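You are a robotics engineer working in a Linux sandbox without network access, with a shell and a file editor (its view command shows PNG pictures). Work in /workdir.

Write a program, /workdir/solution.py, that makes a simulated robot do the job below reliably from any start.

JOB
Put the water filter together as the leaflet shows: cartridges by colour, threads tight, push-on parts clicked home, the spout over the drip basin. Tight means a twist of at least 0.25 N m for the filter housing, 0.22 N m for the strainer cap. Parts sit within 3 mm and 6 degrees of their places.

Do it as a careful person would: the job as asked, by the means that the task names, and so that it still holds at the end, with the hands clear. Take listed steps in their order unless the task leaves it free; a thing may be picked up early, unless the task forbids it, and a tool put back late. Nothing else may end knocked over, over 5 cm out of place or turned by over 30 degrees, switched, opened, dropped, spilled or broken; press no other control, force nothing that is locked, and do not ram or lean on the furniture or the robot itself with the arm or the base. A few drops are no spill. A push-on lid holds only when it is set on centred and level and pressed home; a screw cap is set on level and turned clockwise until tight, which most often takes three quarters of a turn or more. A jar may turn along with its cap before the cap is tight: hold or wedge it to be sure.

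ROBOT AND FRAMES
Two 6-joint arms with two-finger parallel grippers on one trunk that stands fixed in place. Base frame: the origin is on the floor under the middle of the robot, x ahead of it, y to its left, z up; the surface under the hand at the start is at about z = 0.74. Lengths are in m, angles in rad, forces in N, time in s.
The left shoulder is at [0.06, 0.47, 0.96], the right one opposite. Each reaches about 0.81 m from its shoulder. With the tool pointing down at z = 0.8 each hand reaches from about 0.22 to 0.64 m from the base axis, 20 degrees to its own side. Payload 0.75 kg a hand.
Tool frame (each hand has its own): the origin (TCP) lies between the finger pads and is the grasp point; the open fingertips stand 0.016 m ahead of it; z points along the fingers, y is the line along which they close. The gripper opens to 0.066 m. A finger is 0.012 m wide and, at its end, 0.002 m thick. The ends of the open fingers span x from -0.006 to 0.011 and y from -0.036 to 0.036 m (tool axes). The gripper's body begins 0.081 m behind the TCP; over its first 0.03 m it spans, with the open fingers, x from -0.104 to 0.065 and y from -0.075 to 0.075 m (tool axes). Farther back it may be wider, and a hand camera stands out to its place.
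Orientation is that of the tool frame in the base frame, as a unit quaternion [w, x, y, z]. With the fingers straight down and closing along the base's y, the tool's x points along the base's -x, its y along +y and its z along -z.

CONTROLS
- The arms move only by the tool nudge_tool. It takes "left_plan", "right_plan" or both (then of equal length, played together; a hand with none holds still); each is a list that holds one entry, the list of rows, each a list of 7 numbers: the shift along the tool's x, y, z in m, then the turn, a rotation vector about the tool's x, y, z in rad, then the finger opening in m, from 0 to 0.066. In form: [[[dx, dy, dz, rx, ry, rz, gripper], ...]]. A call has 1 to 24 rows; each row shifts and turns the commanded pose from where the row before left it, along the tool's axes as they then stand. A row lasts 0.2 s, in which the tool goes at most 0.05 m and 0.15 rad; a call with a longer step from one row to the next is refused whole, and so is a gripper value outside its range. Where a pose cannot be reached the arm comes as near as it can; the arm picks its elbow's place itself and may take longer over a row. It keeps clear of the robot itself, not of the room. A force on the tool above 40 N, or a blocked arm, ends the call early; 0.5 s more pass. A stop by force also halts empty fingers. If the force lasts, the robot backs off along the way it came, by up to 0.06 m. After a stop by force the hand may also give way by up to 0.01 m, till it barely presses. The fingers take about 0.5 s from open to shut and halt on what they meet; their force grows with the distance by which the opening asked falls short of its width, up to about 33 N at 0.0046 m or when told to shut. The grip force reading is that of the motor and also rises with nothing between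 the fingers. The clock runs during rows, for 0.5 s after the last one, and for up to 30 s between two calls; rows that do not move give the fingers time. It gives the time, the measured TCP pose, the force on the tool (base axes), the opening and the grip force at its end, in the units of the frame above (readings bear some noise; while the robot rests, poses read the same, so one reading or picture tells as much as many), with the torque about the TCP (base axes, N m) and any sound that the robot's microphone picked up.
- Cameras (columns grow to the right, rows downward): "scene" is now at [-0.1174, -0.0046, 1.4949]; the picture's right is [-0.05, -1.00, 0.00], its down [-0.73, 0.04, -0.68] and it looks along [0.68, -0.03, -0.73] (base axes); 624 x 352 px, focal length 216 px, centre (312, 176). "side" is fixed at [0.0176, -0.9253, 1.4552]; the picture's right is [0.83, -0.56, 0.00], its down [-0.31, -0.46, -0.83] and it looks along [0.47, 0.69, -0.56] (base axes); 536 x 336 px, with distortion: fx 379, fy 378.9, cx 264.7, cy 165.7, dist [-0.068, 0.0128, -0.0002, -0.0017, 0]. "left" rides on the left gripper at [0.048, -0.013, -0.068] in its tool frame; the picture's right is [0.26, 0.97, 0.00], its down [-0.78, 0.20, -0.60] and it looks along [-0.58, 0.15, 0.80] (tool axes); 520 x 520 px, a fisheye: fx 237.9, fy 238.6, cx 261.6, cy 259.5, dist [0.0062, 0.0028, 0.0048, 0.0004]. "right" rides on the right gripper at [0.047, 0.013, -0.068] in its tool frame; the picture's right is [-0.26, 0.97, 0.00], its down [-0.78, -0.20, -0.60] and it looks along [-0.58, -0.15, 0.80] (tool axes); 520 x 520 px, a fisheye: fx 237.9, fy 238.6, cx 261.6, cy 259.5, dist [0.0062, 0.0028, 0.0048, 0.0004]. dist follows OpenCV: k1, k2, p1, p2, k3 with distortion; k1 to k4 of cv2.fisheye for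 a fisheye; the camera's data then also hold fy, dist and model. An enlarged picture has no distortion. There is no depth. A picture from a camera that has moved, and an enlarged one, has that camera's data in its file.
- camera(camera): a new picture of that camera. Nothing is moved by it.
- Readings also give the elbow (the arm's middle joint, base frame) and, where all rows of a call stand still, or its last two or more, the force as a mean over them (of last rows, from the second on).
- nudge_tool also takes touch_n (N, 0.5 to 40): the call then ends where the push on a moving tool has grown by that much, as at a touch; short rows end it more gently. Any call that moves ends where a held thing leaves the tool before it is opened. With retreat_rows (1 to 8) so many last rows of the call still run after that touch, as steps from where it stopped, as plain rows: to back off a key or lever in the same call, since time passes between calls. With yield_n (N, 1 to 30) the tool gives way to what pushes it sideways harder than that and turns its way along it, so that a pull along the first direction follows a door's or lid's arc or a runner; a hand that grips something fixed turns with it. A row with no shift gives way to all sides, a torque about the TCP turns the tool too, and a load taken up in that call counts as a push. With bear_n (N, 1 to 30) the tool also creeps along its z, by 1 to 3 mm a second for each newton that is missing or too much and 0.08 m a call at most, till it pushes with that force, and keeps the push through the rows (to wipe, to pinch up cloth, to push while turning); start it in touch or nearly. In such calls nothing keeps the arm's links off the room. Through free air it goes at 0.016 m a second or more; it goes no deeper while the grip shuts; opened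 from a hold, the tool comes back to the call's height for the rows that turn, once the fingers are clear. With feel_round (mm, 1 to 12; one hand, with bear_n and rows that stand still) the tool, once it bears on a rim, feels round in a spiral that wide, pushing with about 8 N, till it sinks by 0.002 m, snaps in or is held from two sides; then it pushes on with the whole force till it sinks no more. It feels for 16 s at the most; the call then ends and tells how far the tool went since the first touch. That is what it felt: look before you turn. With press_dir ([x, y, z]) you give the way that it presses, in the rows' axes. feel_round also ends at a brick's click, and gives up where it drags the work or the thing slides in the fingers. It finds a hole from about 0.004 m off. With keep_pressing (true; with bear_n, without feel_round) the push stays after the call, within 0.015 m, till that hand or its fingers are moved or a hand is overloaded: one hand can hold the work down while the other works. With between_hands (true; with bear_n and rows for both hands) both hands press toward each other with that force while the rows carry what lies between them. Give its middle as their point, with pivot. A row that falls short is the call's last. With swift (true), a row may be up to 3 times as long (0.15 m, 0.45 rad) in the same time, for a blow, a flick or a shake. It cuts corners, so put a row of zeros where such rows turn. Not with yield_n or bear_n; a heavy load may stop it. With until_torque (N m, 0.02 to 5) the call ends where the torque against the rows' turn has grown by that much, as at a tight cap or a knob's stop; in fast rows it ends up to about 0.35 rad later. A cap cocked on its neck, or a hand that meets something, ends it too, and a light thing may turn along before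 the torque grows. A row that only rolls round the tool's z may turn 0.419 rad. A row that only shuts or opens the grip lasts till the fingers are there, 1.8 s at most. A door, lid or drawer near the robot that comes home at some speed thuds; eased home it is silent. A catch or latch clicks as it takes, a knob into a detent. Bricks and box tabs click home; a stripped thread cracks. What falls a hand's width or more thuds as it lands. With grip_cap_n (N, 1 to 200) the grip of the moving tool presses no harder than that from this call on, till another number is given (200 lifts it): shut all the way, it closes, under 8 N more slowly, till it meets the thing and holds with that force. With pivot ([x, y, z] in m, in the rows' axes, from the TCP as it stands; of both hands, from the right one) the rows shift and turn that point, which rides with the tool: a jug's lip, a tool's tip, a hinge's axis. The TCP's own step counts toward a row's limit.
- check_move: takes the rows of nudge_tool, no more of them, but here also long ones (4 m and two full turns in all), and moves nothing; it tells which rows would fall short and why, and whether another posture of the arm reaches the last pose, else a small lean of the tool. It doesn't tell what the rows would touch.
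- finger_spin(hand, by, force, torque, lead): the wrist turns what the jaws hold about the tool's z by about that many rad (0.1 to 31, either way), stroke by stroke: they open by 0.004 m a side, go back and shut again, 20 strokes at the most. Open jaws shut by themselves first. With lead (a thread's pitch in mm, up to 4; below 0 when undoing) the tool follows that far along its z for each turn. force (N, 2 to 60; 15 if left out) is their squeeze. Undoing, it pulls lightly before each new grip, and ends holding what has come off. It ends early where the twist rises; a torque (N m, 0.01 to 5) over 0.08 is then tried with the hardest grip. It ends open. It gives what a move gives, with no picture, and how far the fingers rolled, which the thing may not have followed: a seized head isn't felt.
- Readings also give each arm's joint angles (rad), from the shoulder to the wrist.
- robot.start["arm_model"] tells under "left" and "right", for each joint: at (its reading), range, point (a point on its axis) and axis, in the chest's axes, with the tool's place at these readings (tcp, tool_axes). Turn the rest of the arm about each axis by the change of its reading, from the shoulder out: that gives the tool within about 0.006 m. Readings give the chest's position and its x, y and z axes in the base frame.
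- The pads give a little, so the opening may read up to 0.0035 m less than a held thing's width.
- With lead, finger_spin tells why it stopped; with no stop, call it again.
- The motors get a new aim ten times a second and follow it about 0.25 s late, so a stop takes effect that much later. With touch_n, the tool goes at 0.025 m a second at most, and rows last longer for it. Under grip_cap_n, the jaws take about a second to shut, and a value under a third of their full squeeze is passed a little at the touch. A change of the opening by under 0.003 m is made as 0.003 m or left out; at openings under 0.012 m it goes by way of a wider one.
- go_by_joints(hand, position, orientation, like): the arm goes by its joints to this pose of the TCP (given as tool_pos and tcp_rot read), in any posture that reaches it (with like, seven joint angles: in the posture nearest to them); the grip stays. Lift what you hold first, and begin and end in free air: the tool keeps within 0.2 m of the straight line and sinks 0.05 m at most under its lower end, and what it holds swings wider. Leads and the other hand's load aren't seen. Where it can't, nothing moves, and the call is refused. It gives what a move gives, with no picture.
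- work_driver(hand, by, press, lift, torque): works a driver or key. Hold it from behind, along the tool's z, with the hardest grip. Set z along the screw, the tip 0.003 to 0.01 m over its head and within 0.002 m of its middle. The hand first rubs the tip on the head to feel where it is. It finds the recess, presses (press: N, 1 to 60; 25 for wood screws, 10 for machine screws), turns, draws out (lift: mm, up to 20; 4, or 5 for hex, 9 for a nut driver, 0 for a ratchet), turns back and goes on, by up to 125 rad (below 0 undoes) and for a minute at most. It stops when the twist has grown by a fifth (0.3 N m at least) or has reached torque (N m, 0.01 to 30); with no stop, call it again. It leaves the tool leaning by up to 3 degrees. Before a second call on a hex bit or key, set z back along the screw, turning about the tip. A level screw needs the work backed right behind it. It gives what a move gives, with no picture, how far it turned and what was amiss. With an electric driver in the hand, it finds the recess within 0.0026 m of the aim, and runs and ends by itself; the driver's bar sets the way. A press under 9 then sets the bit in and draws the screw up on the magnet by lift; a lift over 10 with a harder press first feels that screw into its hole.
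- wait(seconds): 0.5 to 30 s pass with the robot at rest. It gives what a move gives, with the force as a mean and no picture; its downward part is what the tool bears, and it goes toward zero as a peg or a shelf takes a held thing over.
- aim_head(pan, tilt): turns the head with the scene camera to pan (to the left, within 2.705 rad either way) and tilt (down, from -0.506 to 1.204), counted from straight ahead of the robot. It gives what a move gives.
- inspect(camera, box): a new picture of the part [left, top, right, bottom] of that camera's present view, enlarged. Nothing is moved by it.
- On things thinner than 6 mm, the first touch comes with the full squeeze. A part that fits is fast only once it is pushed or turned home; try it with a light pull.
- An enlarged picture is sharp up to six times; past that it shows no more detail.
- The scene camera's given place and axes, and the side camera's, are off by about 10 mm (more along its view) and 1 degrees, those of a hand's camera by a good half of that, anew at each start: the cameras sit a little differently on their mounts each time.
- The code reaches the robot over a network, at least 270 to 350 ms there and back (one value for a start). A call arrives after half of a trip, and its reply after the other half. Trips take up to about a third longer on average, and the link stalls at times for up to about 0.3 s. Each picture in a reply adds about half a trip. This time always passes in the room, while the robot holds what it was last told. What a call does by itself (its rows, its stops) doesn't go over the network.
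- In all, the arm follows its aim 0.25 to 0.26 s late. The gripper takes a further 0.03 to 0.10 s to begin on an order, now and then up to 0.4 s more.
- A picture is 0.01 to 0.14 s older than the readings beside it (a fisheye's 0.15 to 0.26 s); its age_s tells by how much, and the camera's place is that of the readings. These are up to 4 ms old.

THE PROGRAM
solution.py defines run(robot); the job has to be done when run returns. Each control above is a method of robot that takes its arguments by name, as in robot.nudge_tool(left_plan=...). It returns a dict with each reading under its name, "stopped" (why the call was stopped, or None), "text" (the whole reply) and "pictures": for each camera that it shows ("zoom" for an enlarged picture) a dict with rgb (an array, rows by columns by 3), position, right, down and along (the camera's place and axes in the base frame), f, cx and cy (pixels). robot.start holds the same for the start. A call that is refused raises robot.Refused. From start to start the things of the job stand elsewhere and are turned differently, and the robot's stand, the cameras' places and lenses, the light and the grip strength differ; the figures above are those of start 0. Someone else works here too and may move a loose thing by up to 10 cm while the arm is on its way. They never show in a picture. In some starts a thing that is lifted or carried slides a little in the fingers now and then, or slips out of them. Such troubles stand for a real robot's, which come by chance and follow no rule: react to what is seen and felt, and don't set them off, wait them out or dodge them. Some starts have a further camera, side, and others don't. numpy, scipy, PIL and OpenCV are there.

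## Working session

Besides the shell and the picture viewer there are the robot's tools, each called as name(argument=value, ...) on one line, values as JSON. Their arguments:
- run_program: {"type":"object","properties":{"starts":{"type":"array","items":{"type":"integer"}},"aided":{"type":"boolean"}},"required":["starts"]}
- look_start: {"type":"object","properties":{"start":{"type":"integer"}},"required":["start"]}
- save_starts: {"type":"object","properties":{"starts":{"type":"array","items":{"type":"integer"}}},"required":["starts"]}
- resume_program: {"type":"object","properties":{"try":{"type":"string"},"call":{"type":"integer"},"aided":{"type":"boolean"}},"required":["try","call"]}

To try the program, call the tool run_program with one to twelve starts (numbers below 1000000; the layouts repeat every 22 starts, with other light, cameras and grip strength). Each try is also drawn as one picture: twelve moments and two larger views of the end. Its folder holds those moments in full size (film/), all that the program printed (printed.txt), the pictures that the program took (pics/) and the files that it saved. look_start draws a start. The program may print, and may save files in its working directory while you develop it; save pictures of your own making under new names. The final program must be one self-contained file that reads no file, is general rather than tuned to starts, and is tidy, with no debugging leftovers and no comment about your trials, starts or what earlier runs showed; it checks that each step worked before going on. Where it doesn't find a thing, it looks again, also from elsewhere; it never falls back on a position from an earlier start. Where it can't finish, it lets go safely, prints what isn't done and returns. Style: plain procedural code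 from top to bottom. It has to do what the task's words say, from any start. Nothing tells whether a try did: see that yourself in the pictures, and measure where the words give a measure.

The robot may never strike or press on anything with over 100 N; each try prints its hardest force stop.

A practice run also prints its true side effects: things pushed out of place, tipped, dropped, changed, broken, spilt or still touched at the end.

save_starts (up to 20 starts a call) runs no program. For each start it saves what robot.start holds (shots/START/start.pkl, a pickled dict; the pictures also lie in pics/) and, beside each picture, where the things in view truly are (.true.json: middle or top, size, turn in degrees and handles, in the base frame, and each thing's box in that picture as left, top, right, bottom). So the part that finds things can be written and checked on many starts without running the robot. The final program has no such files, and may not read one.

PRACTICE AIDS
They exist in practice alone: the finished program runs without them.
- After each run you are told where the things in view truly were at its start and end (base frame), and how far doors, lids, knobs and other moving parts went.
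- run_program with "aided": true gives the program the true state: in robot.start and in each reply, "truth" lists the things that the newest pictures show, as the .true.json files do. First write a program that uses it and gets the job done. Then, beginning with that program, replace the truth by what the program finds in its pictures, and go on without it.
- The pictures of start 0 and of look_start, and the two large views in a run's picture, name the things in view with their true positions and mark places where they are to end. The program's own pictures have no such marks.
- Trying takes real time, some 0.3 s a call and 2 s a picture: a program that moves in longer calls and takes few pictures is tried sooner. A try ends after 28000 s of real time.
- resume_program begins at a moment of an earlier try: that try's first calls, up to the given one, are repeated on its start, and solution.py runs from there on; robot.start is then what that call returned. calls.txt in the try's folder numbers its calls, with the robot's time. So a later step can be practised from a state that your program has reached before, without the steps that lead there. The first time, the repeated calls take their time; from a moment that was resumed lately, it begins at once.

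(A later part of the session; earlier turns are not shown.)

```bash
cd /workdir; cat src/d_pictures.py src/e_arm.py
```

```text
# ---------------------------------------------------------------- pictures


def make_view(picture):
    """A picture with its camera: T is the camera's pose, with x to the right, y down and z along the view."""
    axes = np.stack([picture["right"], picture["down"], picture["along"]], 1)
    view = dict(T=pose(picture["position"], Rotation.from_matrix(axes).as_matrix()),
                f=np.array([picture["f"], picture.get("fy", picture["f"])]),
                c=np.array([picture["cx"], picture["cy"]]) - 0.5,
                fisheye=picture["dist"] if picture.get("model") == "fisheye" else None,
                image=cv2.GaussianBlur(np.float32(picture["rgb"]), (0, 0), 0.7))
    view["usable"] = np.zeros(view["image"].shape[:2], np.uint8)
    view["usable"][2:-2, 2:-2] = 1
    if view["fisheye"] is not None:
        rows, columns = np.indices(view["usable"].shape)
        view["usable"][np.hypot(columns - view["c"][0], rows - view["c"][1]) > 1.12 * view["f"][0]] = 0
    return view


def project(view, points):
    p = apply(inv(view["T"]), points)
    if view["fisheye"] is None:
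        return p[..., :2] / np.maximum(p[..., 2:], 1e-4) * view["f"] + view["c"]
    r = np.maximum(np.linalg.norm(p[..., :2], axis=-1, keepdims=True), 1e-9)
    theta = np.arctan2(r, p[..., 2:])
    bent = theta * np.polyval([*view["fisheye"][::-1], 1], np.minimum(theta, 1.3) ** 2)
    return p[..., :2] / r * bent * view["f"] + view["c"]


def sample(image, pixels, how=cv2.INTER_LINEAR):
    """The image at an (n, m, 2) array of pixels; zero outside of it."""
    pixels = np.float32(np.clip(pixels, -50, 5000))
    return np.concatenate([cv2.remap(image, part, None, how) for part in np.array_split(pixels, len(pixels) // 30000 + 1)])


def in_view(view, points):
    return sample(view["usable"], project(view, points)[:, None], cv2.INTER_NEAREST)[:, 0] > 0


def shade(solids, eye, rays):
    """The colour that rays are expected to meet (nan where unknown), with the distance and the solid."""
    depth, index, level = cast(solids, eye, rays)
    table = np.array([COLOURS[s["colour"]] for s in solids] + [COLOURS["unknown"]], float)
    return table[index] * (0.75 + 0.25 * level[:, None]), depth, index


def visible_edges(view, solids, others):
    """The edges of solids that a view should show, each with the colour step expected across it."""
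    eye = view["T"][:3, 3]
    points, tangents, lengths, owner = outline(solids, eye)
    keep = np.flatnonzero(in_view(view, points))
    rays, distance = unit(points[keep] - eye), np.linalg.norm(points[keep] - eye, axis=1)
    across = np.cross(rays, tangents[keep])
    weight = np.clip(np.linalg.norm(across, axis=1) * lengths[keep] / distance * view["f"][0] / 4, 0, 1.5)
    across = unit(across)
    sides = [shade(solids + others, eye, unit(rays + k * across / view["f"][0])) for k in (-0.8, 0.8)]
    own = [(index == owner[keep]) & (abs(depth - distance) < 0.003 + 0.4 * np.array([s["half"][0] for s in solids])[owner[keep]])
           for _, depth, index in sides]
    covered = np.minimum(sides[0][1], sides[1][1]) < distance - 0.012
    step = np.log(sides[1][0]) - np.log(sides[0][0])
    good = (own[0] | own[1]) & ~covered & ~(np.linalg.norm(step, axis=1) < 0.2)
    keep, across = keep[good], across[good]
    pixels = project(view, points[keep])
    tangent = unit(project(view, points[keep] + 1e-4 * tangents[keep]) - pixels)
    normal = tangent[:, ::-1] * [1, -1]
    normal *= np.sign(np.sum(normal * (project(view, points[keep] + 1e-4 * across) - pixels), 1))[:, None]
    return dict(id=keep, points=points[keep], pixels=pixels, normal=normal, step=step[good], weight=weight[good])


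def edge_profiles(view, edges, reach):
    """How much the picture looks like each edge, at half-pixel steps along its normal."""
    offsets = np.arange(-2 * reach - 3, 2 * reach + 4) / 2
    pixels = edges["pixels"][:, None] + offsets[None, :, None] * edges["normal"][:, None]
    colours = sample(view["image"], pixels)
    usable = sample(view["usable"], pixels, cv2.INTER_NEAREST)
    slope = (colours[:, 4:] - colours[:, :-4]) / (colours.mean(1, keepdims=True) + 15)
    expected = np.nan_to_num(unit(edges["step"]))
    size = np.linalg.norm(slope, axis=2)
    along = np.maximum(np.einsum("nkc,nc->nk", slope, expected), 0)
    strength = np.where(np.isnan(edges["step"][:, :1]), 0.6 * size, along ** 3 / (size ** 2 + 1e-9))
    peak = np.zeros_like(strength)
    middle = strength[:, 1:-1]
    peak[:, 1:-1] = (middle >= strength[:, 2:]) & (middle > strength[:, :-2])
    bend = np.minimum(strength[:, 2:] + strength[:, :-2] - 2 * middle, -1e-9)
    where = offsets[3:-3] + np.clip((strength[:, :-2] - strength[:, 2:]) / bend / 4, -0.25, 0.25)
    score = peak[:, 1:-1] * middle ** 2 / (middle ** 2 + 0.12 ** 2) * usable[:, 1:-5] * usable[:, 5:-1]
    best = np.argsort(-score, 1)[:, :5]
    return np.take_along_axis(where, best, 1), np.take_along_axis(score, best, 1)


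def settle_edges(J, where, score, weight, u, prior_at, blurs):
    """Moves the parameters u till the edges lie on peaks of their profiles; returns u and the support."""
    for blur in blurs:
        pull = score * np.exp(-0.5 * ((where - (J @ u)[:, None]) / blur) ** 2)
        total = pull.sum(1) + 1e-9
        w = weight * total / (total + 0.25) / (2 * blur ** 2 + 2)
        u = np.linalg.solve(J.T @ (J * w[:, None]) + np.eye(len(u)), J.T @ (w * (pull * where).sum(1) / total) + prior_at)
    found = (score * np.exp(-0.5 * (where - (J @ u)[:, None]) ** 2)).max(1)
    return u, weight @ found - 0.5 * (u - prior_at) @ (u - prior_at), J.T @ (J * w[:, None])


def fit(views, solids, others, centre, freedom, reach=12, rounds=3):
    """The small motion of solids about centre that lays their edges on those of the pictures.

    The rows of freedom are the motions allowed (shift, then turn), each one standard deviation long.
    Returns the motion, the share of the expected edges that was found, their number and the information gained.
    """
    freedom = np.asarray(freedom, float)
    total, share, count, information = np.zeros(len(freedom)), 0.0, 0.0, None
    draws = np.random.default_rng(0).normal(size=(24, len(freedom)))
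    for stage in range(rounds):
        motion = twist(total @ freedom, centre)
        rows = []
        for view in views:
            edges = visible_edges(view, moved(motion, solids), others)
            if len(edges["id"]) > 3:
                back = apply(inv(motion), edges["points"])
                J = np.stack([np.sum((project(view, apply(twist((total + 0.01 * e) @ freedom, centre), back))
                                      - edges["pixels"]) * edges["normal"], 1) / 0.01 for e in np.eye(len(freedom))], 1)
                rows.append((J, *edge_profiles(view, edges, max(4, reach // 2 ** stage)), edges["weight"]))
        if not rows:
            return np.eye(4), 0.0, 0.0, None
        J, where, score, weight = [np.concatenate(column) for column in zip(*rows)]
        wide = max(4, reach // 2 ** stage) / 2
        starts = [(0 * total, np.geomspace(wide, 0.8, 12)), (0 * total, np.geomspace(1.5, 0.8, 6))]
        if stage == 0:
            scale = min(1.0, wide / (np.sqrt(np.mean(np.sum(J * J, 1))) + 1e-9))
            starts += [(scale * d, np.geomspace(max(wide / 3, 1), 0.8, 8)) for d in draws]
        u, support, information = max((settle_edges(J, where, score, weight, u, -total, blurs) for u, blurs in starts),
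                                      key=lambda result: result[1])
        total = total + u
        count = weight.sum()
        share = (support + 0.5 * total @ total) / count
    return twist(total @ freedom, centre), share, count, information


def free_motions(shift, angle):
    return np.diag([shift] * 3 + [angle] * 3)


# ---------------------------------------------------------------- the arms' geometry

SIDE = dict(left=-1, right=1)
UPPER_ARM, FOREARM, HAND_LENGTH = np.array([0.05955, 0, 0.3]), 0.3, 0.1998
ARMS = {}


def shoulder(hand):
    return np.array([0.06, -0.47 * SIDE[hand], 0.96])


def chain(hand, angles):
    """For joint angles (any stack of six): the tool's pose, a point on each joint's axis and these axes."""
    a = np.moveaxis(np.asarray(angles), -1, 0)
    waist = rot_z(a[0])
    fore = waist @ rot_y(a[1] + a[2])
    rolled = fore @ rot_z(a[3])
    R = rolled @ rot_y(a[4]) @ rot_z(a[5])
    elbow = shoulder(hand) + waist @ rot_y(a[1]) @ UPPER_ARM
    wrist = elbow + FOREARM * fore[..., 2]
    root = 0 * elbow + shoulder(hand)
    axes = [waist[..., 2], waist[..., 1], waist[..., 1], fore[..., 2], rolled[..., 1], R[..., 2]]
    return pose(wrist + HAND_LENGTH * R[..., 2], R), np.stack([root, root, elbow] + 3 * [wrist], -2), np.stack(axes, -2)


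def solve_chain(hand, T):
    """The joint angles, elbow up and wrist bent down, for tool poses; nan where out of reach."""
    w = T[..., :3, 3] - HAND_LENGTH * T[..., :3, 2] - shoulder(hand)
    upper, crook = np.linalg.norm(UPPER_ARM), np.arctan2(UPPER_ARM[0], UPPER_ARM[2])
    cosine = (np.sum(w * w, -1) - upper ** 2 - FOREARM ** 2) / (2 * upper * FOREARM)
    bend = np.arccos(np.where(abs(cosine) <= 1, cosine, np.nan))
    raised = np.arctan2(np.hypot(w[..., 0], w[..., 1]), w[..., 2]) - crook
    raised = raised - np.arctan2(FOREARM * np.sin(bend), upper + FOREARM * np.cos(bend))
    M = np.swapaxes(rot_z(heading(w)) @ rot_y(raised + bend + crook), -1, -2) @ T[..., :3, :3]
    return np.stack([heading(w), raised, bend + crook, heading(M[..., 2]), np.arccos(np.clip(M[..., 2, 2], -1, 1)),
                     np.arctan2(M[..., 2, 1], -M[..., 2, 0])], -1)


def jacobian(hand, angles, point):
    """How each joint shifts a point of the tool and turns the tool."""
    _, points, axes = chain(hand, angles)
    return np.hstack([np.cross(axes, point - points), axes]).T


def loads(hand, angles):
    """The torque of the arm's own weight about each joint."""
    T, points, axes = chain(hand, angles)
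    masses = [(1, 8, 0.35 * points[..., 1, :] + 0.65 * points[..., 2, :]), (2, 8, (points[..., 2, :] + points[..., 3, :]) / 2),
              (5, 7, T[..., :3, 3] + T[..., :3, :3] @ [-0.012, 0, -0.105])]
    return sum(weight * np.cross(axes, centre[..., None, :] - points)[..., 2] * -(np.arange(6) <= last).astype(float)
               for last, weight, centre in masses)


# An arm's faults: six joint offsets, six sags under load, the shift of its stand and the turn of its camera.
FAULT_USUAL = np.concatenate([np.zeros(6), [0, 0, 0, -0.01, -0.015, 0], np.zeros(6)])
FAULT_SPREAD = np.concatenate([[0.04, 0.02, 0.02, 0.05, 0.05, 0.05], [1e-6, 0.001, 0.002, 0.01, 0.01, 0.01], [0.02] * 3, [0.008] * 3])


def true_pose(hand, angles, faults=None):
    """Where the tool really is when the joints read these angles."""
    faults = ARMS[hand]["faults"] if faults is None else faults
    return shifted(chain(hand, angles + faults[:6] + faults[6:12] * loads(hand, angles))[0], faults[12:15])


def angles_for(hand, T):
    """What the joints have to read for the tool to be really at T."""
    faults = ARMS[hand]["faults"]
    angles = solve_chain(hand, shifted(T, -faults[12:15]))
    return angles - faults[:6] - faults[6:12] * loads(hand, angles - faults[:6])


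def tool(hand):
    return true_pose(hand, ARMS[hand]["angles"])


def mount(hand, faults=None):
    """The camera's pose in the tool's frame. Its turn is reckoned about the fingertips, whose place in the picture is known."""
    faults = ARMS[hand]["faults"] if faults is None else faults
    return turned_about(np.array([FINGER_X, 0, FINGER_END]), turn(faults[15:])) @ ARMS[hand]["mount"]


def learn_faults(hand):
    """Fits the arm's faults to all places from which its camera has seen the base."""
    arm = ARMS[hand]
    angles, cameras, weights = [np.array(column) for column in zip(*arm["sightings"])]

    def misfit(u):
        faults = FAULT_USUAL + u * FAULT_SPREAD
        off = cameras @ inv(true_pose(hand, angles, faults) @ mount(hand, faults))
        shift = np.einsum("nij,nj->ni", off[:, :3], cameras[:, :, 3]) - cameras[:, :3, 3]
        return np.append(np.einsum("nij,nj->ni", weights, np.hstack([shift, turn_vector(off[:, :3, :3])])), u)

    best = least_squares(misfit, (arm["faults"] - FAULT_USUAL) / FAULT_SPREAD, loss="soft_l1", f_scale=2)
    arm["faults"] = FAULT_USUAL + best.x * FAULT_SPREAD
    return best.fun[:6 * len(angles)].reshape(-1, 6)


# ---------------------------------------------------------------- moving the arms

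DROOP = np.array([0, 0.0027, 0.0023, 0, 0.008, 0])
PLAY = np.array([0.0045, 0.0065, 0.005, 0.001, 0.001, 0.002])
PLAY_PER_LOAD = np.array([0, 0.0008, 0, 0, 0, 0])


def quaternion_pose(p, q):
    return pose(p, Rotation.from_quat(np.roll(q, -1)).as_matrix())


def note_readings(reply):
    for hand, arm in ARMS.items():
        arm["read"] = quaternion_pose(reply[hand + "_tool_pos"], reply[hand + "_tcp_rot"])
        told = np.array(reply[hand + "_joint angles"])[[0, 1, 3, 4, 5, 6]] * ([1, 1, 1, 1, 1, 1] if hand == "right" else [-1, 1, 1, -1, 1, -1])
        arm["angles"] = told + joint_step(hand, told, arm["read"])
        arm["gap"] = reply[hand + "_finger_gap"]
        arm["wrench"] = np.append(reply.get(hand + "_mean force", reply[hand + "_ft_force"]), reply[hand + "_torque"])


def joint_step(hand, angles, T):
    """The small change of the angles that brings the chain's tool to T."""
    now = chain(hand, angles)[0]
    scale = np.array([1, 1, 1, 0.15, 0.15, 0.15])
    J = jacobian(hand, angles, now[:3, 3]) * scale[:, None]
    return np.linalg.solve(J.T @ J + 1e-4 * np.eye(6), J.T @ (difference(T, now) * scale))


def meet_arms(robot):
    for hand in SIDE:
        ARMS[hand] = dict(faults=FAULT_USUAL, sightings=[], way=np.zeros(6), bias=np.zeros(6), opening=WIDE_OPEN, holds=None, unsure=True)
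    note_readings(robot.start)
    for hand, arm in ARMS.items():
        arm["aim"] = arm["angles"].copy()
        arm["lens"] = make_view(robot.start["pictures"][hand])
        arm["told_mount"] = arm["mount"] = inv(arm["read"]) @ arm["lens"]["T"]


def lag(hand, angles, way):
    """How far the joints come to rest from their aim: they droop, and friction holds them back on their way."""
    load = loads(hand, angles)
    return DROOP * load - way * (PLAY + PLAY_PER_LOAD * abs(load))


def send(robot, hand, aims, **options):
    """Commands the joint angles aims, one row for each (more where the step is too long), and notes the readings."""
    arm, rows = ARMS[hand], []
    before = chain(hand, arm["aim"])[0]
    for T in chain(hand, np.array(aims))[0]:
        step = inv(before) @ T
        turned = turn_vector(step[:3, :3])
        count = int(max(np.linalg.norm(step[:3, 3]) / 0.048, np.linalg.norm(turned) / 0.145)) + 1
        rows += [[*(turn(-turned * k / count) @ step[:3, 3] / count), *(turned / count), arm["opening"]] for k in range(count)]
        before = T
    for first in range(0, len(rows), 24):
        reply = robot.nudge_tool(**{hand + "_plan": [np.array(rows[first:first + 24]).tolist()]}, **options)
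        note_readings(reply)
        if reply["stopped"]:
            break
    arm["aim"] = np.array(aims[-1])
    if reply["stopped"] or "bear_n" in options or "out of reach" in reply["text"]:
        arm.update(aim=arm["angles"].copy(), way=np.zeros(6), bias=np.zeros(6), unsure=True)
    return reply


def follow(robot, hand, path, rest=1, free=True, **options):
    """Takes the joints through the angles of path, one row for each, with their lag allowed for.

    A move that ends in free air tells how much the lag differs from what was expected.
    """
    arm, aims = ARMS[hand], []
    turning_point = arm["angles"]
    for angles in path:
        going = abs(angles - turning_point) > 0.002
        arm["way"] = np.where(going, np.sign(angles - turning_point), arm["way"])
        turning_point = np.where(going, angles, turning_point)
        aims.append(angles - lag(hand, angles, arm["way"]) - arm["bias"])
    reply = send(robot, hand, aims + aims[-1:] * rest, **options)
    if free and not reply["stopped"]:
        arm["bias"] = np.clip(arm["bias"] + 0.6 * (arm["angles"] - path[-1]), -0.03, 0.03)
    return reply


def settle_aim(robot, hand, angles):
    """Goes to these angles by the joints, after which the commanded pose is known exactly."""
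    T = chain(hand, angles)[0]
    told = np.insert(angles, 2, 0) * [SIDE[hand], 1, 1, 1, SIDE[hand], 1, SIDE[hand]]
    note_readings(robot.go_by_joints(hand=hand, position=T[:3, 3].tolist(), like=told.tolist(),
                                     orientation=np.roll(Rotation.from_matrix(T[:3, :3]).as_quat(), 1).tolist()))
    ARMS[hand].update(aim=angles, way=np.zeros(6), bias=np.zeros(6), unsure=False)


def creep(robot, hand, step):
    """Moves the joints by a small step from where they are, taking up the play of those that turn round."""
    arm = ARMS[hand]
    way = np.where(step != 0, np.sign(step), arm["way"])
    aim = arm["aim"] + step + 0.9 * (lag(hand, arm["angles"], arm["way"]) - lag(hand, arm["angles"], way))
    arm["way"] = way
    return send(robot, hand, [aim, aim])


def trim(robot, hand, goal, point, within=(0.0004, 0.002, 1.0 * DEG), tries=3):
    """Trims the tool towards goal till a point that rides with it is right sideways, in height and in tilt."""
    arm = ARMS[hand]
    scale = 1 / np.repeat(within, [2, 1, 3])
    for attempt in range(tries + 1):
        now = tool(hand) @ pose(point)
        error = difference(goal @ pose(point), now) * scale
        if attempt == tries or max(np.hypot(*error[:2]), abs(error[2]), np.linalg.norm(error[3:])) < 1:
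            break
        J = jacobian(hand, arm["angles"], now[:3, 3]) * scale[:, None]
        options = []
        for moving in itertools.product((False, True), repeat=6):
            step = np.linalg.solve((J * moving).T @ (J * moving) + np.eye(6) / 0.02 ** 2, (J * moving).T @ error)
            doubt = np.where(step * arm["way"] > 0, 0.0003, 0.15 * PLAY + 0.0003) * moving
            options.append((np.sum((error - J @ step) ** 2) + np.sum((J * doubt) ** 2), step))
        step = min(options, key=lambda option: option[0])[1]
        if not step.any():
            break
        creep(robot, hand, step)
    return error / scale


def set_opening(robot, hand, opening, **options):
    ARMS[hand]["opening"] = float(np.clip(opening, 0, WIDE_OPEN))
    send(robot, hand, [ARMS[hand]["aim"]] * 2, **options)


def joint_line(hand, start, end, pace=1.0):
    """Angles from start to end, one for each row, setting off and arriving gently."""
    poses = chain(hand, np.linspace(start, end, 9))[0]
    steps = inv(poses[:-1]) @ poses[1:]
    rows = 8 * max(np.linalg.norm(steps[:, :3, 3], axis=1).max() / 0.042, np.linalg.norm(turn_vector(steps[:, :3, :3]), axis=1).max() / 0.12,
                   abs(end - start).max() / 1.2) / pace
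    speed = np.minimum(1, np.minimum(np.arange(1, int(rows) + 4), np.arange(int(rows) + 3, 0, -1)) / 2.5)
    return start + (end - start) * (np.cumsum(speed) / speed.sum())[:, None]


def straight_line(start, end, stride):
    """Poses from start to end, one for each row."""
    step = difference(end, start)
    count = int(max(np.linalg.norm(step[:3]), 0.3 * np.linalg.norm(step[3:])) / stride) + 1
    return np.array([twist(step * k / count, start[:3, 3]) @ start for k in range(1, count + 1)])


def slide(robot, hand, goal, stride=0.012, **options):
    """Moves the tool straight to goal."""
    path = angles_for(hand, straight_line(tool(hand), goal, stride))
    path = path[~np.isnan(path).any(1)]
    return follow(robot, hand, path if len(path) else [ARMS[hand]["angles"]], **options)


# ---------------------------------------------------------------- the hands' cameras


def hand_view(hand, picture):
    view = make_view(picture)
    read = view["T"] @ inv(ARMS[hand]["told_mount"])
    view["angles"] = ARMS[hand]["angles"] + joint_step(hand, ARMS[hand]["angles"], read)
    view["tool"] = true_pose(hand, view["angles"])
    view["T"] = view["tool"] @ mount(hand)
    return view


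def look(robot, hand):
    ARMS[hand]["view"] = hand_view(hand, robot.camera(camera=hand)["pictures"][hand])
    return ARMS[hand]["view"]


def look_closely(robot, hand, points):
    """An enlarged picture from a hand's camera that shows these points."""
    pixels = project(dict(ARMS[hand]["lens"], T=tool(hand) @ mount(hand)), points)
    low, high = pixels.min(0), pixels.max(0)
    half = np.clip((high - low).max() / 2 + 12, 105, 150)
    middle = np.clip((low + high) / 2, half + 1, 519 - half)
    reply = robot.inspect(camera=hand, box=np.append(middle - half, middle + half).tolist())
    return hand_view(hand, reply["pictures"]["zoom"])
```

```bash
cd /workdir; cat src/f_find.py src/g_plan.py src/h_survey.py
```

```text
# ---------------------------------------------------------------- finding things by their colours

CLASSES = [name for name in COLOURS if name not in ("unknown", "chrome")]


def colour_space(rgb):
    logs = np.log(np.float32(rgb) + 6)
    return np.stack([logs.mean(-1), logs[..., 0] - logs[..., 1], logs[..., 1] - logs[..., 2]], -1)


def classify(view):
    """Adds to a view how well each pixel fits each class of colour. The table gives the white balance."""
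    image = cv2.GaussianBlur(view["image"], (0, 0), 0.8)
    pixels = image[view["usable"] > 0][::7]
    tones = colour_space(pixels)
    brown = pixels[(abs(tones[:, 1] - 0.33) < 0.2) & (abs(tones[:, 2] - 0.33) < 0.2)]
    if len(brown) > 0.08 * len(pixels):
        gain = COLOURS["table"] / np.median(brown, 0)
    else:
        gain = COLOURS["white"] / np.percentile(pixels, 80, 0)
    tones = colour_space(image * gain)
    fits = []
    for name in CLASSES:
        off = tones - colour_space(COLOURS[name])
        fits.append(np.exp(-0.5 * (off[..., 0] / np.where(off[..., 0] > 0, 0.25, 0.4)) ** 2
                           - 0.5 * (off[..., 1] ** 2 + off[..., 2] ** 2) / (0.11 + 0.12 * np.ptp(COLOURS[name]) / 130) ** 2))
    fits = np.stack(fits, -1)
    view["fits"] = np.float32(fits / (fits.max(-1, keepdims=True) + 0.01))
    view["open"] = view["usable"].copy()
    return view


def template(solids, eye, size=26):
    """Points on the visible faces of solids and just beside them: place, class, sign and weight."""
    centre = np.mean([s["T"][:3, 3] for s in solids], 0)
    R = turn_onto(UP, unit(centre - eye))
    corners = (outline(solids, eye)[0] - eye) @ R
    low, high = (corners[:, :2] / corners[:, 2:]).min(0), (corners[:, :2] / corners[:, 2:]).max(0)
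    pitch = np.sqrt(np.prod(high - low)) / size
    grid = np.stack(np.meshgrid(*[np.arange(a - 2 * pitch, b + 2.5 * pitch, pitch) for a, b in zip(low, high)], [1.0]), -1)[:, :, 0]
    rays = unit(grid.reshape(-1, 3)) @ R.T
    depth, index, _ = cast(solids, eye, rays)
    away, (rows, columns) = distance_transform_edt((index < 0).reshape(grid.shape[:2]), return_indices=True)
    away, nearest = away.ravel(), (rows * grid.shape[1] + columns).ravel()
    kinds = np.array([CLASSES.index(s["colour"]) if s["colour"] in CLASSES else -1 for s in solids])[index[nearest]]
    keep = (kinds >= 0) & ((away == 0) | (abs(away - 2) < 0.5))
    kinds, inside = kinds[keep], away[keep] == 0
    weight = np.where(inside, np.bincount(kinds, inside)[kinds].clip(1) ** -0.5, 1.0)
    weight = np.where(inside, 0.65 * weight / weight[inside].sum(), 0.35 / max((~inside).sum(), 1))
    return eye + rays[keep] * depth[nearest][keep, None], kinds, inside, weight


def agreement(view, pattern, shifts):
    """How well a template fits a view, from 0 to 1, at each of some shifts. What is hidden counts as undecided."""
    points, kinds, inside, weight = pattern
    pixels = np.rint(project(view, points + shifts[:, None])).astype(int)
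    columns, rows = pixels[..., 0].clip(0, view["open"].shape[1] - 1), pixels[..., 1].clip(0, view["open"].shape[0] - 1)
    fits = view["fits"][rows, columns, kinds]
    return np.where(view["open"][rows, columns] > 0, np.where(inside, fits, 1 - fits), np.where(inside, 0.35, 0.7)) @ weight / weight.sum()


def search(view, solids, poses, spread, step):
    """The best fit of solids among these poses, each shifted over the table by up to spread: score and pose."""
    ticks = np.linspace(-spread, spread, 2 * int(spread / step) + 1)
    shifts = np.stack(np.meshgrid(ticks, ticks, [0.0]), -1).reshape(-1, 3)
    best = (0.0, poses[0])
    for T in poses:
        pattern = template(moved(T, solids), view["T"][:3, 3])
        few = np.random.default_rng(0).choice(len(pattern[3]), 24, p=pattern[3] / pattern[3].sum())
        likely = shifts[np.argsort(-agreement(view, [column[few] for column in pattern[:3]] + [np.ones(24)], shifts))[:20]]
        scores = agreement(view, pattern, likely)
        if scores.max() > best[0]:
            best = (scores.max(), shifted(T, likely[scores.argmax()]))
    return best


# ---------------------------------------------------------------- planning: postures, grips and ways

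ROOM = dict(parts=[], fixtures=[])
BACK_OFF, LIFT, REGRIP_COST = 0.055, 0.04, 6


def leaning(azimuth, lean):
    """The tool's axes when it points down and, by lean, outwards along azimuth."""
    return rot_z(azimuth) @ rot_y(-lean) @ DOWNWARD


def rest_angles(hand):
    return solve_chain(hand, pose([0.27, -0.62 * SIDE[hand], 1.1], leaning(-35 * DEG * SIDE[hand], 0)))


def strain(angles):
    """How awkward postures are; infinite where the arm cannot take them."""
    _, raised, elbow, forearm, wrist, roll = np.moveaxis(angles, -1, 0)
    fine = (raised < 1.17) & (elbow > 0.5) & (elbow < 2.95) & (abs(forearm) < 2.7) & (wrist > 0.22) & (wrist < 2.1) & (abs(roll) < 2.93)
    cost = (np.maximum(1 - elbow, 0) / 0.35) ** 2 + (np.maximum(0.55 - wrist, 0) / 0.22) ** 2 + (forearm / 1.8) ** 2 + (roll / 2.8) ** 4
    return np.where(fine, cost, np.inf)


def within_reach(hand, T):
    """Angles for pose T, drawn in towards the shoulder and stood more upright as far as it takes."""
    inward = unit((shoulder(hand) - T[:3, 3]) * [1, 1, 0])
    tried = [(shift + 0.12 * share, pose(T[:3, 3] + shift * inward, turn(share * turn_vector(turn_onto(T[:3, 2], -UP))) @ T[:3, :3]))
             for shift in np.arange(-0.06, 0.4, 0.01) for share in (0, 0.25, 0.5, 1)]
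    angles = angles_for(hand, np.array([T for _, T in tried]))
    return angles[np.argmin(np.array([abs(change) for change, _ in tried]) + 0.01 * strain(angles))]


def shape_of(part):
    return moved(part["T"], SHAPES[part["kind"]])


def surroundings(*left_out):
    """The solids of everything on the table, but for some parts and what the hands hold."""
    held = [arm["holds"] for arm in ARMS.values()]
    parts = [part for part in ROOM["parts"] if part["T"] is not None and not any(part is other for other in [*left_out, *held])]
    return moved(ROOM["base"], BASE) + ROOM["fixtures"] + [solid for part in parts for solid in shape_of(part)]


def clearance(tools, balls, solids, floor=TABLE_TOP):
    """For each of a stack of poses, how far the balls that ride with it stay from the solids and the table."""
    points = apply(tools, balls[:, :3])
    flat = points.reshape(-1, 3)
    gap = flat[:, 2] - floor
    for s in solids:
        near = np.flatnonzero(np.sum((flat - s["T"][:3, 3]) ** 2, 1) < (bulk(s) + 0.075) ** 2)
        gap[near] = np.minimum(gap[near], distance_to([s], flat[near]))
    return (gap.reshape(points.shape[:2]) - balls[:, 3]).min(1)


def part_balls(kind, T=np.eye(4)):
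    """Points on a part's surface, as balls of no size."""
    points = outline(moved(T, SHAPES[kind]), np.array([1.0, 0.3, 0.2]))[0]
    _, first = np.unique(np.rint(points / 0.011), axis=0, return_index=True)
    return np.column_stack([points[first], np.zeros(len(first))])


def opening_for(width):
    return min(width + 0.018, WIDE_OPEN)


@functools.cache
def grips(kind):
    """All ways to grip a part: the tool's poses in the part's frame, the widths, and which are fit for mounting."""
    found = []
    for middle, closing, width, depth, for_mounting in grip_lines(kind):
        across = UP if abs(closing[2]) < 0.5 else np.eye(3)[0]
        for sign in (1, -1)[:1 + (len(spins(kind)) == 1)]:
            axes = np.stack([np.cross(sign * closing, -across), sign * closing, -across], 1)
            tools = pose(middle, axes @ rot_y(np.arange(-180, 180, 7.5) * DEG)) @ pose([-FINGER_X, 0, -depth])
            balls = hand_balls(opening_for(width))
            room = np.min([clearance(tools @ pose([0, 0, -back]), balls, SHAPES[kind], -1) for back in (0, 0.015, 0.03)], 0)
            found += [(T, width, for_mounting) for T in tools[room > 0.003]]
    return [np.array(column) for column in zip(*found)]


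def tool_costs(hand, tools, width, solids, rise):
    """What it costs to have the tool at each of these poses, to lift it by rise and to back it off with open fingers."""
    cost = np.full(len(tools), np.inf)
    some = (tools[:, 2, 2] < -0.1) & (abs(tools[:, 2, 1]) < 0.87)
    some &= (tools[:, :3, 3] - HAND_LENGTH * tools[:, :3, 2])[:, 0] > 0.26
    cost[some] = sum(share * strain(angles_for(hand, T)) for share, T in
                     ((1, tools[some]), (0.3, tools[some] @ pose([0, 0, -BACK_OFF])), (0.5, shifted(tools[some], rise * UP))))
    some = np.isfinite(cost)
    if some.any():
        at, balls = tools[some], hand_balls(opening_for(width))
        tips = clearance(at, balls[:8], solids)
        body = np.min([clearance(at, balls[8:], solids), clearance(shifted(at, rise / 2 * UP), balls, solids)]
                      + [clearance(at @ pose([0, 0, -back]), balls, solids) for back in (BACK_OFF / 2, BACK_OFF)], 0)
        cost[some] += ((np.arccos(-at[:, 2, 2]) / (45 * DEG)) ** 3 + 6 * at[:, 2, 1] ** 2 + 2 * np.maximum(at[:, 2, 0], 0) ** 0.5
                       + np.where((tips > -0.0035) & (body > 0.002), (np.maximum(0.016 - body, 0) / 0.008) ** 2, np.inf))
    return cost


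def grip_costs(hand, kind, T, solids, wanted, rise=LIFT):
    """What each of the wanted grips costs with the part at T, at its best spin; and the tool's pose for it."""
    tools, widths, _ = grips(kind)
    tools = T @ pose(R=rot_z(spins(kind))) @ tools[:, None]
    cost = np.full(tools.shape[:2], np.inf)
    for width in np.unique(widths[wanted]):
        some = wanted & (widths == width)
        cost[some] = tool_costs(hand, tools[some].reshape(-1, 4, 4), width, solids, rise).reshape(some.sum(), -1)
    return cost.min(1), tools[np.arange(len(cost)), cost.argmin(1)]


def seat_of(part):
    return ROOM["base"] @ part["seat"]


def upright(T):
    return T[2, 2] > 0.9


def resting_places(part, solids):
    """Free places where a part can be set down between two grips, upright or lying as it does now."""
    kind = part["kind"]
    if kind == "spout":
        return [ROOM["block"] @ pose(BLOCK_HEIGHT * UP, rot_z(yaw * DEG)) for yaw in range(-90, 1, 15)]
    ways = [rot_z(yaw * DEG) for yaw in range(0, 360 // len(spins(kind)), 30)]
    wanted = [8 if len(ways) == 1 else 3] * len(ways)
    if not upright(part["T"]):
        ways += [rot_z(yaw * DEG) @ part["T"][:3, :3] for yaw in range(0, 360, 45)]
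        wanted += [1] * 8
    places = []
    for R, count in zip(ways, wanted):
        low = part_balls(kind, pose(R=R))[:, 2].min()
        spots = pose(np.array([(x, y, TABLE_TOP - low) for x in np.arange(0.24, 0.6, 0.03) for y in np.arange(-0.42, 0.43, 0.03)]), R)
        free = clearance(spots, part_balls(kind), solids, -1)
        worth = np.minimum(free, 0.06) - 0.1 * np.hypot(spots[:, 0, 3] - 0.36, spots[:, 1, 3])
        chosen = []
        for k in np.argsort(-worth):
            if free[k] > 0.02 and len(chosen) < count and all(np.linalg.norm(spots[k, :3, 3] - T[:3, 3]) > 0.07 for T in chosen):
                chosen.append(spots[k])
        places += chosen
    return places


def plan_grip(part):
    """The next move of a part: the hand, the tool's pose, the grip's width and where to set it down (None: on its seat)."""
    kind, solids = part["kind"], surroundings(part)
    _, widths, for_mounting = grips(kind)
    here, tools = [np.array(column) for column in zip(*[grip_costs(hand, kind, part["T"], solids, widths > 0) for hand in SIDE])]
    onward = np.array([grip_costs(hand, kind, seat_of(part), solids, for_mounting, part["sink"] + 0.012)[0] for hand in SIDE])
    via, places = np.full(onward.shape, -1), []
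    if (here + onward).min() > REGRIP_COST + 1:
        places = resting_places(part, solids)
        useful = np.isfinite(here).any(0) | np.isfinite(onward).any(0) | for_mounting
        there = np.array([[grip_costs(hand, kind, T, solids, useful)[0] for hand in SIDE] for T in places])
        for _ in range(2 if places else 0):
            through = there + (there + onward).min((1, 2), keepdims=True) + REGRIP_COST
            via = np.where(through.min(0) < onward, through.argmin(0), via)
            onward = np.minimum(onward, through.min(0))
    best = np.unravel_index(np.argmin(here + onward), here.shape)
    if np.isinf(here[best] + onward[best]):
        return None
    return list(SIDE)[best[0]], tools[best], widths[best[1]], places[via[best]] if via[best] >= 0 else None


def way_clearance(hand, path, solids):
    """How far the hand, what it holds and the forearm stay from everything along a path of angles."""
    arm = ARMS[hand]
    balls = hand_balls(max(arm["gap"], arm["opening"]))
    if arm["holds"] is not None:
        balls = np.vstack([balls, part_balls(arm["holds"]["kind"], arm["grip"])])
    joints = chain(hand, path)[1] + arm["faults"][12:15]
    forearm = pose(joints[:, 3], np.eye(3)), pose((joints[:, 3] + joints[:, 2]) / 2, np.eye(3))
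    return np.min([clearance(true_pose(hand, path), balls, solids)]
                  + [clearance(T, np.array([[0, 0, 0, 0.045]]), solids) for T in forearm], 0)


def plan_way(hand, goal):
    """Joint angles to pass on the way to the angles goal: straight there if that is clear, else over the top."""
    start, solids = ARMS[hand]["angles"], surroundings()
    ends = true_pose(hand, np.array([start, goal]))
    ways = [[start, goal]]
    for height in (0.86, 0.92, 0.98, 1.05, 1.12):
        for inward in (0, 0.1):
            over = [within_reach(hand, shifted(T, max(height - T[2, 3], 0) * UP + inward * unit((shoulder(hand) - T[:3, 3]) * [1, 1, 0])))
                    for T in ends]
            ways += [[start, over[0], goal], [start, over[1], goal], [start, *over, goal]]
    at_ends = np.minimum(way_clearance(hand, np.array([start, goal]), solids), 0.03)
    best = (-np.inf, None)
    for way in ways:
        path = np.vstack([np.linspace(a, b, int(abs(b - a).max() / 0.06) + 8) for a, b in zip(way, way[1:])])
        places = true_pose(hand, path)[:, :3, 3]
        wanted = np.min([np.minimum(end + 0.3 * np.linalg.norm(places - T[:3, 3], axis=1), 0.03) for end, T in zip(at_ends, ends)], 0)
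        short = (way_clearance(hand, path, solids) - wanted).min()
        if short > -0.002:
            return way
        best = max(best, (short, way), key=lambda option: option[0])
    return best[1]


def travel(robot, hand, angles):
    """Takes the hand to these angles, clear of everything; the other arm makes way first."""
    for other in ARMS:
        if other != hand and abs(ARMS[other]["angles"] - rest_angles(other)).max() > 0.1:
            park(robot, other)
    way = plan_way(hand, angles)
    pace = 1.0 if ARMS[hand]["holds"] is None else 0.8
    return follow(robot, hand, np.vstack([joint_line(hand, a, b, pace) for a, b in zip(way, way[1:]) if abs(b - a).max() > 1e-4]))


def park(robot, hand):
    way = plan_way(hand, rest_angles(hand))
    follow(robot, hand, np.vstack([joint_line(hand, a, b) for a, b in zip(way, way[1:])]), rest=0)
    settle_aim(robot, hand, rest_angles(hand))
# ---------------------------------------------------------------- getting to know the room and the arms

BASE_MIDDLE = np.array([-0.035, -0.04, 0])


def scene_view(picture):
    view = make_view(picture)
    view["T"] = ROOM["scene_error"] @ view["T"]
    return view


def scene_closely(robot, point, focal=900):
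    """An enlarged picture from the head's camera round a point."""
    lens = ROOM["scene_lens"]
    size = np.array(lens["usable"].shape[::-1])
    half = size * lens["f"][0] / focal / 2
    middle = np.clip(project(lens, point), half, size - half)
    return scene_view(robot.inspect(camera="scene", box=np.append(middle - half, middle + half).tolist())["pictures"]["zoom"])


def find_base(robot):
    """Finds the base and, since it stands level on the table, sets the head's camera right by it."""
    robot.aim_head(pan=0, tilt=0.87)
    ROOM["scene_error"] = np.eye(4)
    lens = ROOM["scene_lens"] = classify(scene_view(robot.camera(camera="scene")["pictures"]["scene"]))
    guesses = [search(lens, BASE, [pose([x, y, PLATE_TOP], rot_z(yaw * DEG)) for yaw in range(-20, 21, 5)], 0.08, 0.008)
               for x in (0.45, 0.6) for y in (-0.15, 0, 0.15)]
    for _, T in sorted(guesses, key=lambda guess: -guess[0]):
        view = scene_closely(robot, apply(T, BASE_MIDDLE), 1000)
        motion, share, _, _ = fit([view], moved(T, BASE), TABLE, apply(T, BASE_MIDDLE), free_motions(0.012, 0.025), 32, 4)
        if share > 0.5:
            seen, eye = motion @ T, view["T"][:3, 3]
            ray = turn_onto(seen[:3, 2], UP) @ (seen[:3, 3] - eye)
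            ROOM["base"] = pose(eye + ray * (PLATE_TOP - eye[2]) / ray[2], levelled(seen)[:3, :3])
            ROOM["scene_error"] = ROOM["base"] @ inv(seen)
            lens["T"] = ROOM["scene_error"] @ lens["T"]
            return True
    return False


def hide_dark(view):
    """Leaves the broad dark patches of a picture, which are the robot's own, out of use."""
    dark = cv2.morphologyEx(np.uint8(view["image"].max(2) < 55), cv2.MORPH_OPEN, np.ones((19, 19), np.uint8))
    return dict(view, usable=view["usable"] * (1 - cv2.dilate(dark, np.ones((13, 13), np.uint8))))


def learn_mount(hand, views):
    """Finds how the camera sits on the hand from where it shows the fingertips."""
    arm = ARMS[hand]
    merged = dict(views[0], T=arm["told_mount"], image=np.mean([view["image"] for view in views], 0))
    backdrop = [box(3, 3, 0.3, 0.4, "white")]
    guesses = [pose(0.005 * merged["T"][:3, :3] @ shift) for shift in itertools.product((-2, -1, 0, 1, 2), (-2, -1, 0, 1, 2), (-1, 1))]
    fits = [(fit([merged], moved(T, fingertips(arm["gap"])), backdrop, np.zeros(3), 0.006 * np.eye(6)[:3], 20), T) for T in guesses]
    (motion, share, _, _), T = max(fits, key=lambda result: result[0][1])
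    arm["mount"] = inv(motion @ T) @ arm["told_mount"]
    return share


def sight_base(hand, view, doubt):
    """Finds the base in a picture from a hand and keeps the camera's place by it, to learn the arm's faults from."""
    arm = ARMS[hand]
    camera = true_pose(hand, view["angles"]) @ mount(hand)
    view = dict(view, T=camera)
    others = TABLE + moved(true_pose(hand, view["angles"]), fingers(arm["gap"]))
    freedom = free_motions(0.002 + 0.2 * doubt, doubt)
    ticks = [0] if doubt < 0.03 else [-0.06, 0, 0.06]
    guesses = [turned_about(camera[:3, 3], turn(camera[:3, :3] @ [a, b, 0])) for a in ticks for b in ticks]
    fits = [(fit([view], moved(T @ ROOM["base"], BASE), others, camera[:3, 3], freedom, 24, 4), T) for T in guesses]
    (motion, share, count, information), T = max(fits, key=lambda result: result[0][1] * result[0][2] ** 0.5)
    if share < 0.55 or count < 120:
        return False
    spread = freedom.T @ np.linalg.inv(information + 0.01 * np.eye(6)) @ freedom * 4 + free_motions(0.001, 0.0035) ** 2
    arm["sightings"].append((view["angles"], inv(motion @ T) @ camera, np.linalg.inv(np.linalg.cholesky(spread))))
    learn_faults(hand)
    return True


def learn_arm(robot, hand):
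    """Looks at the base from several postures, to learn how the hand and its camera really stand."""
    middle, views = apply(ROOM["base"], BASE_MIDDLE), []
    for swing, lean, roll in ((0, 5, 0), (-35, 20, 0), (-25, 42, 20), (0, 38, 0), (25, 42, -20), (35, 20, 0), (0, 15, 45), (0, 15, -45)):
        azimuth = heading(middle - shoulder(hand)) + swing * DEG
        place = middle + rot_z(azimuth) @ [-0.075 - 0.0008 * lean, 0, 0.18]
        angles = within_reach(hand, pose(place, leaning(azimuth, lean * DEG) @ rot_z(roll * DEG)))
        follow(robot, hand, joint_line(hand, ARMS[hand]["angles"], angles), rest=2)
        views.append(look(robot, hand))
    if learn_mount(hand, views) < 0.4:
        return False
    for _ in range(2):
        views = [view for view in views if not sight_base(hand, hide_dark(view), 0.05 if len(ARMS[hand]["sightings"]) < 2 else 0.015)]
    return len(ARMS[hand]["sightings"]) >= 4
```

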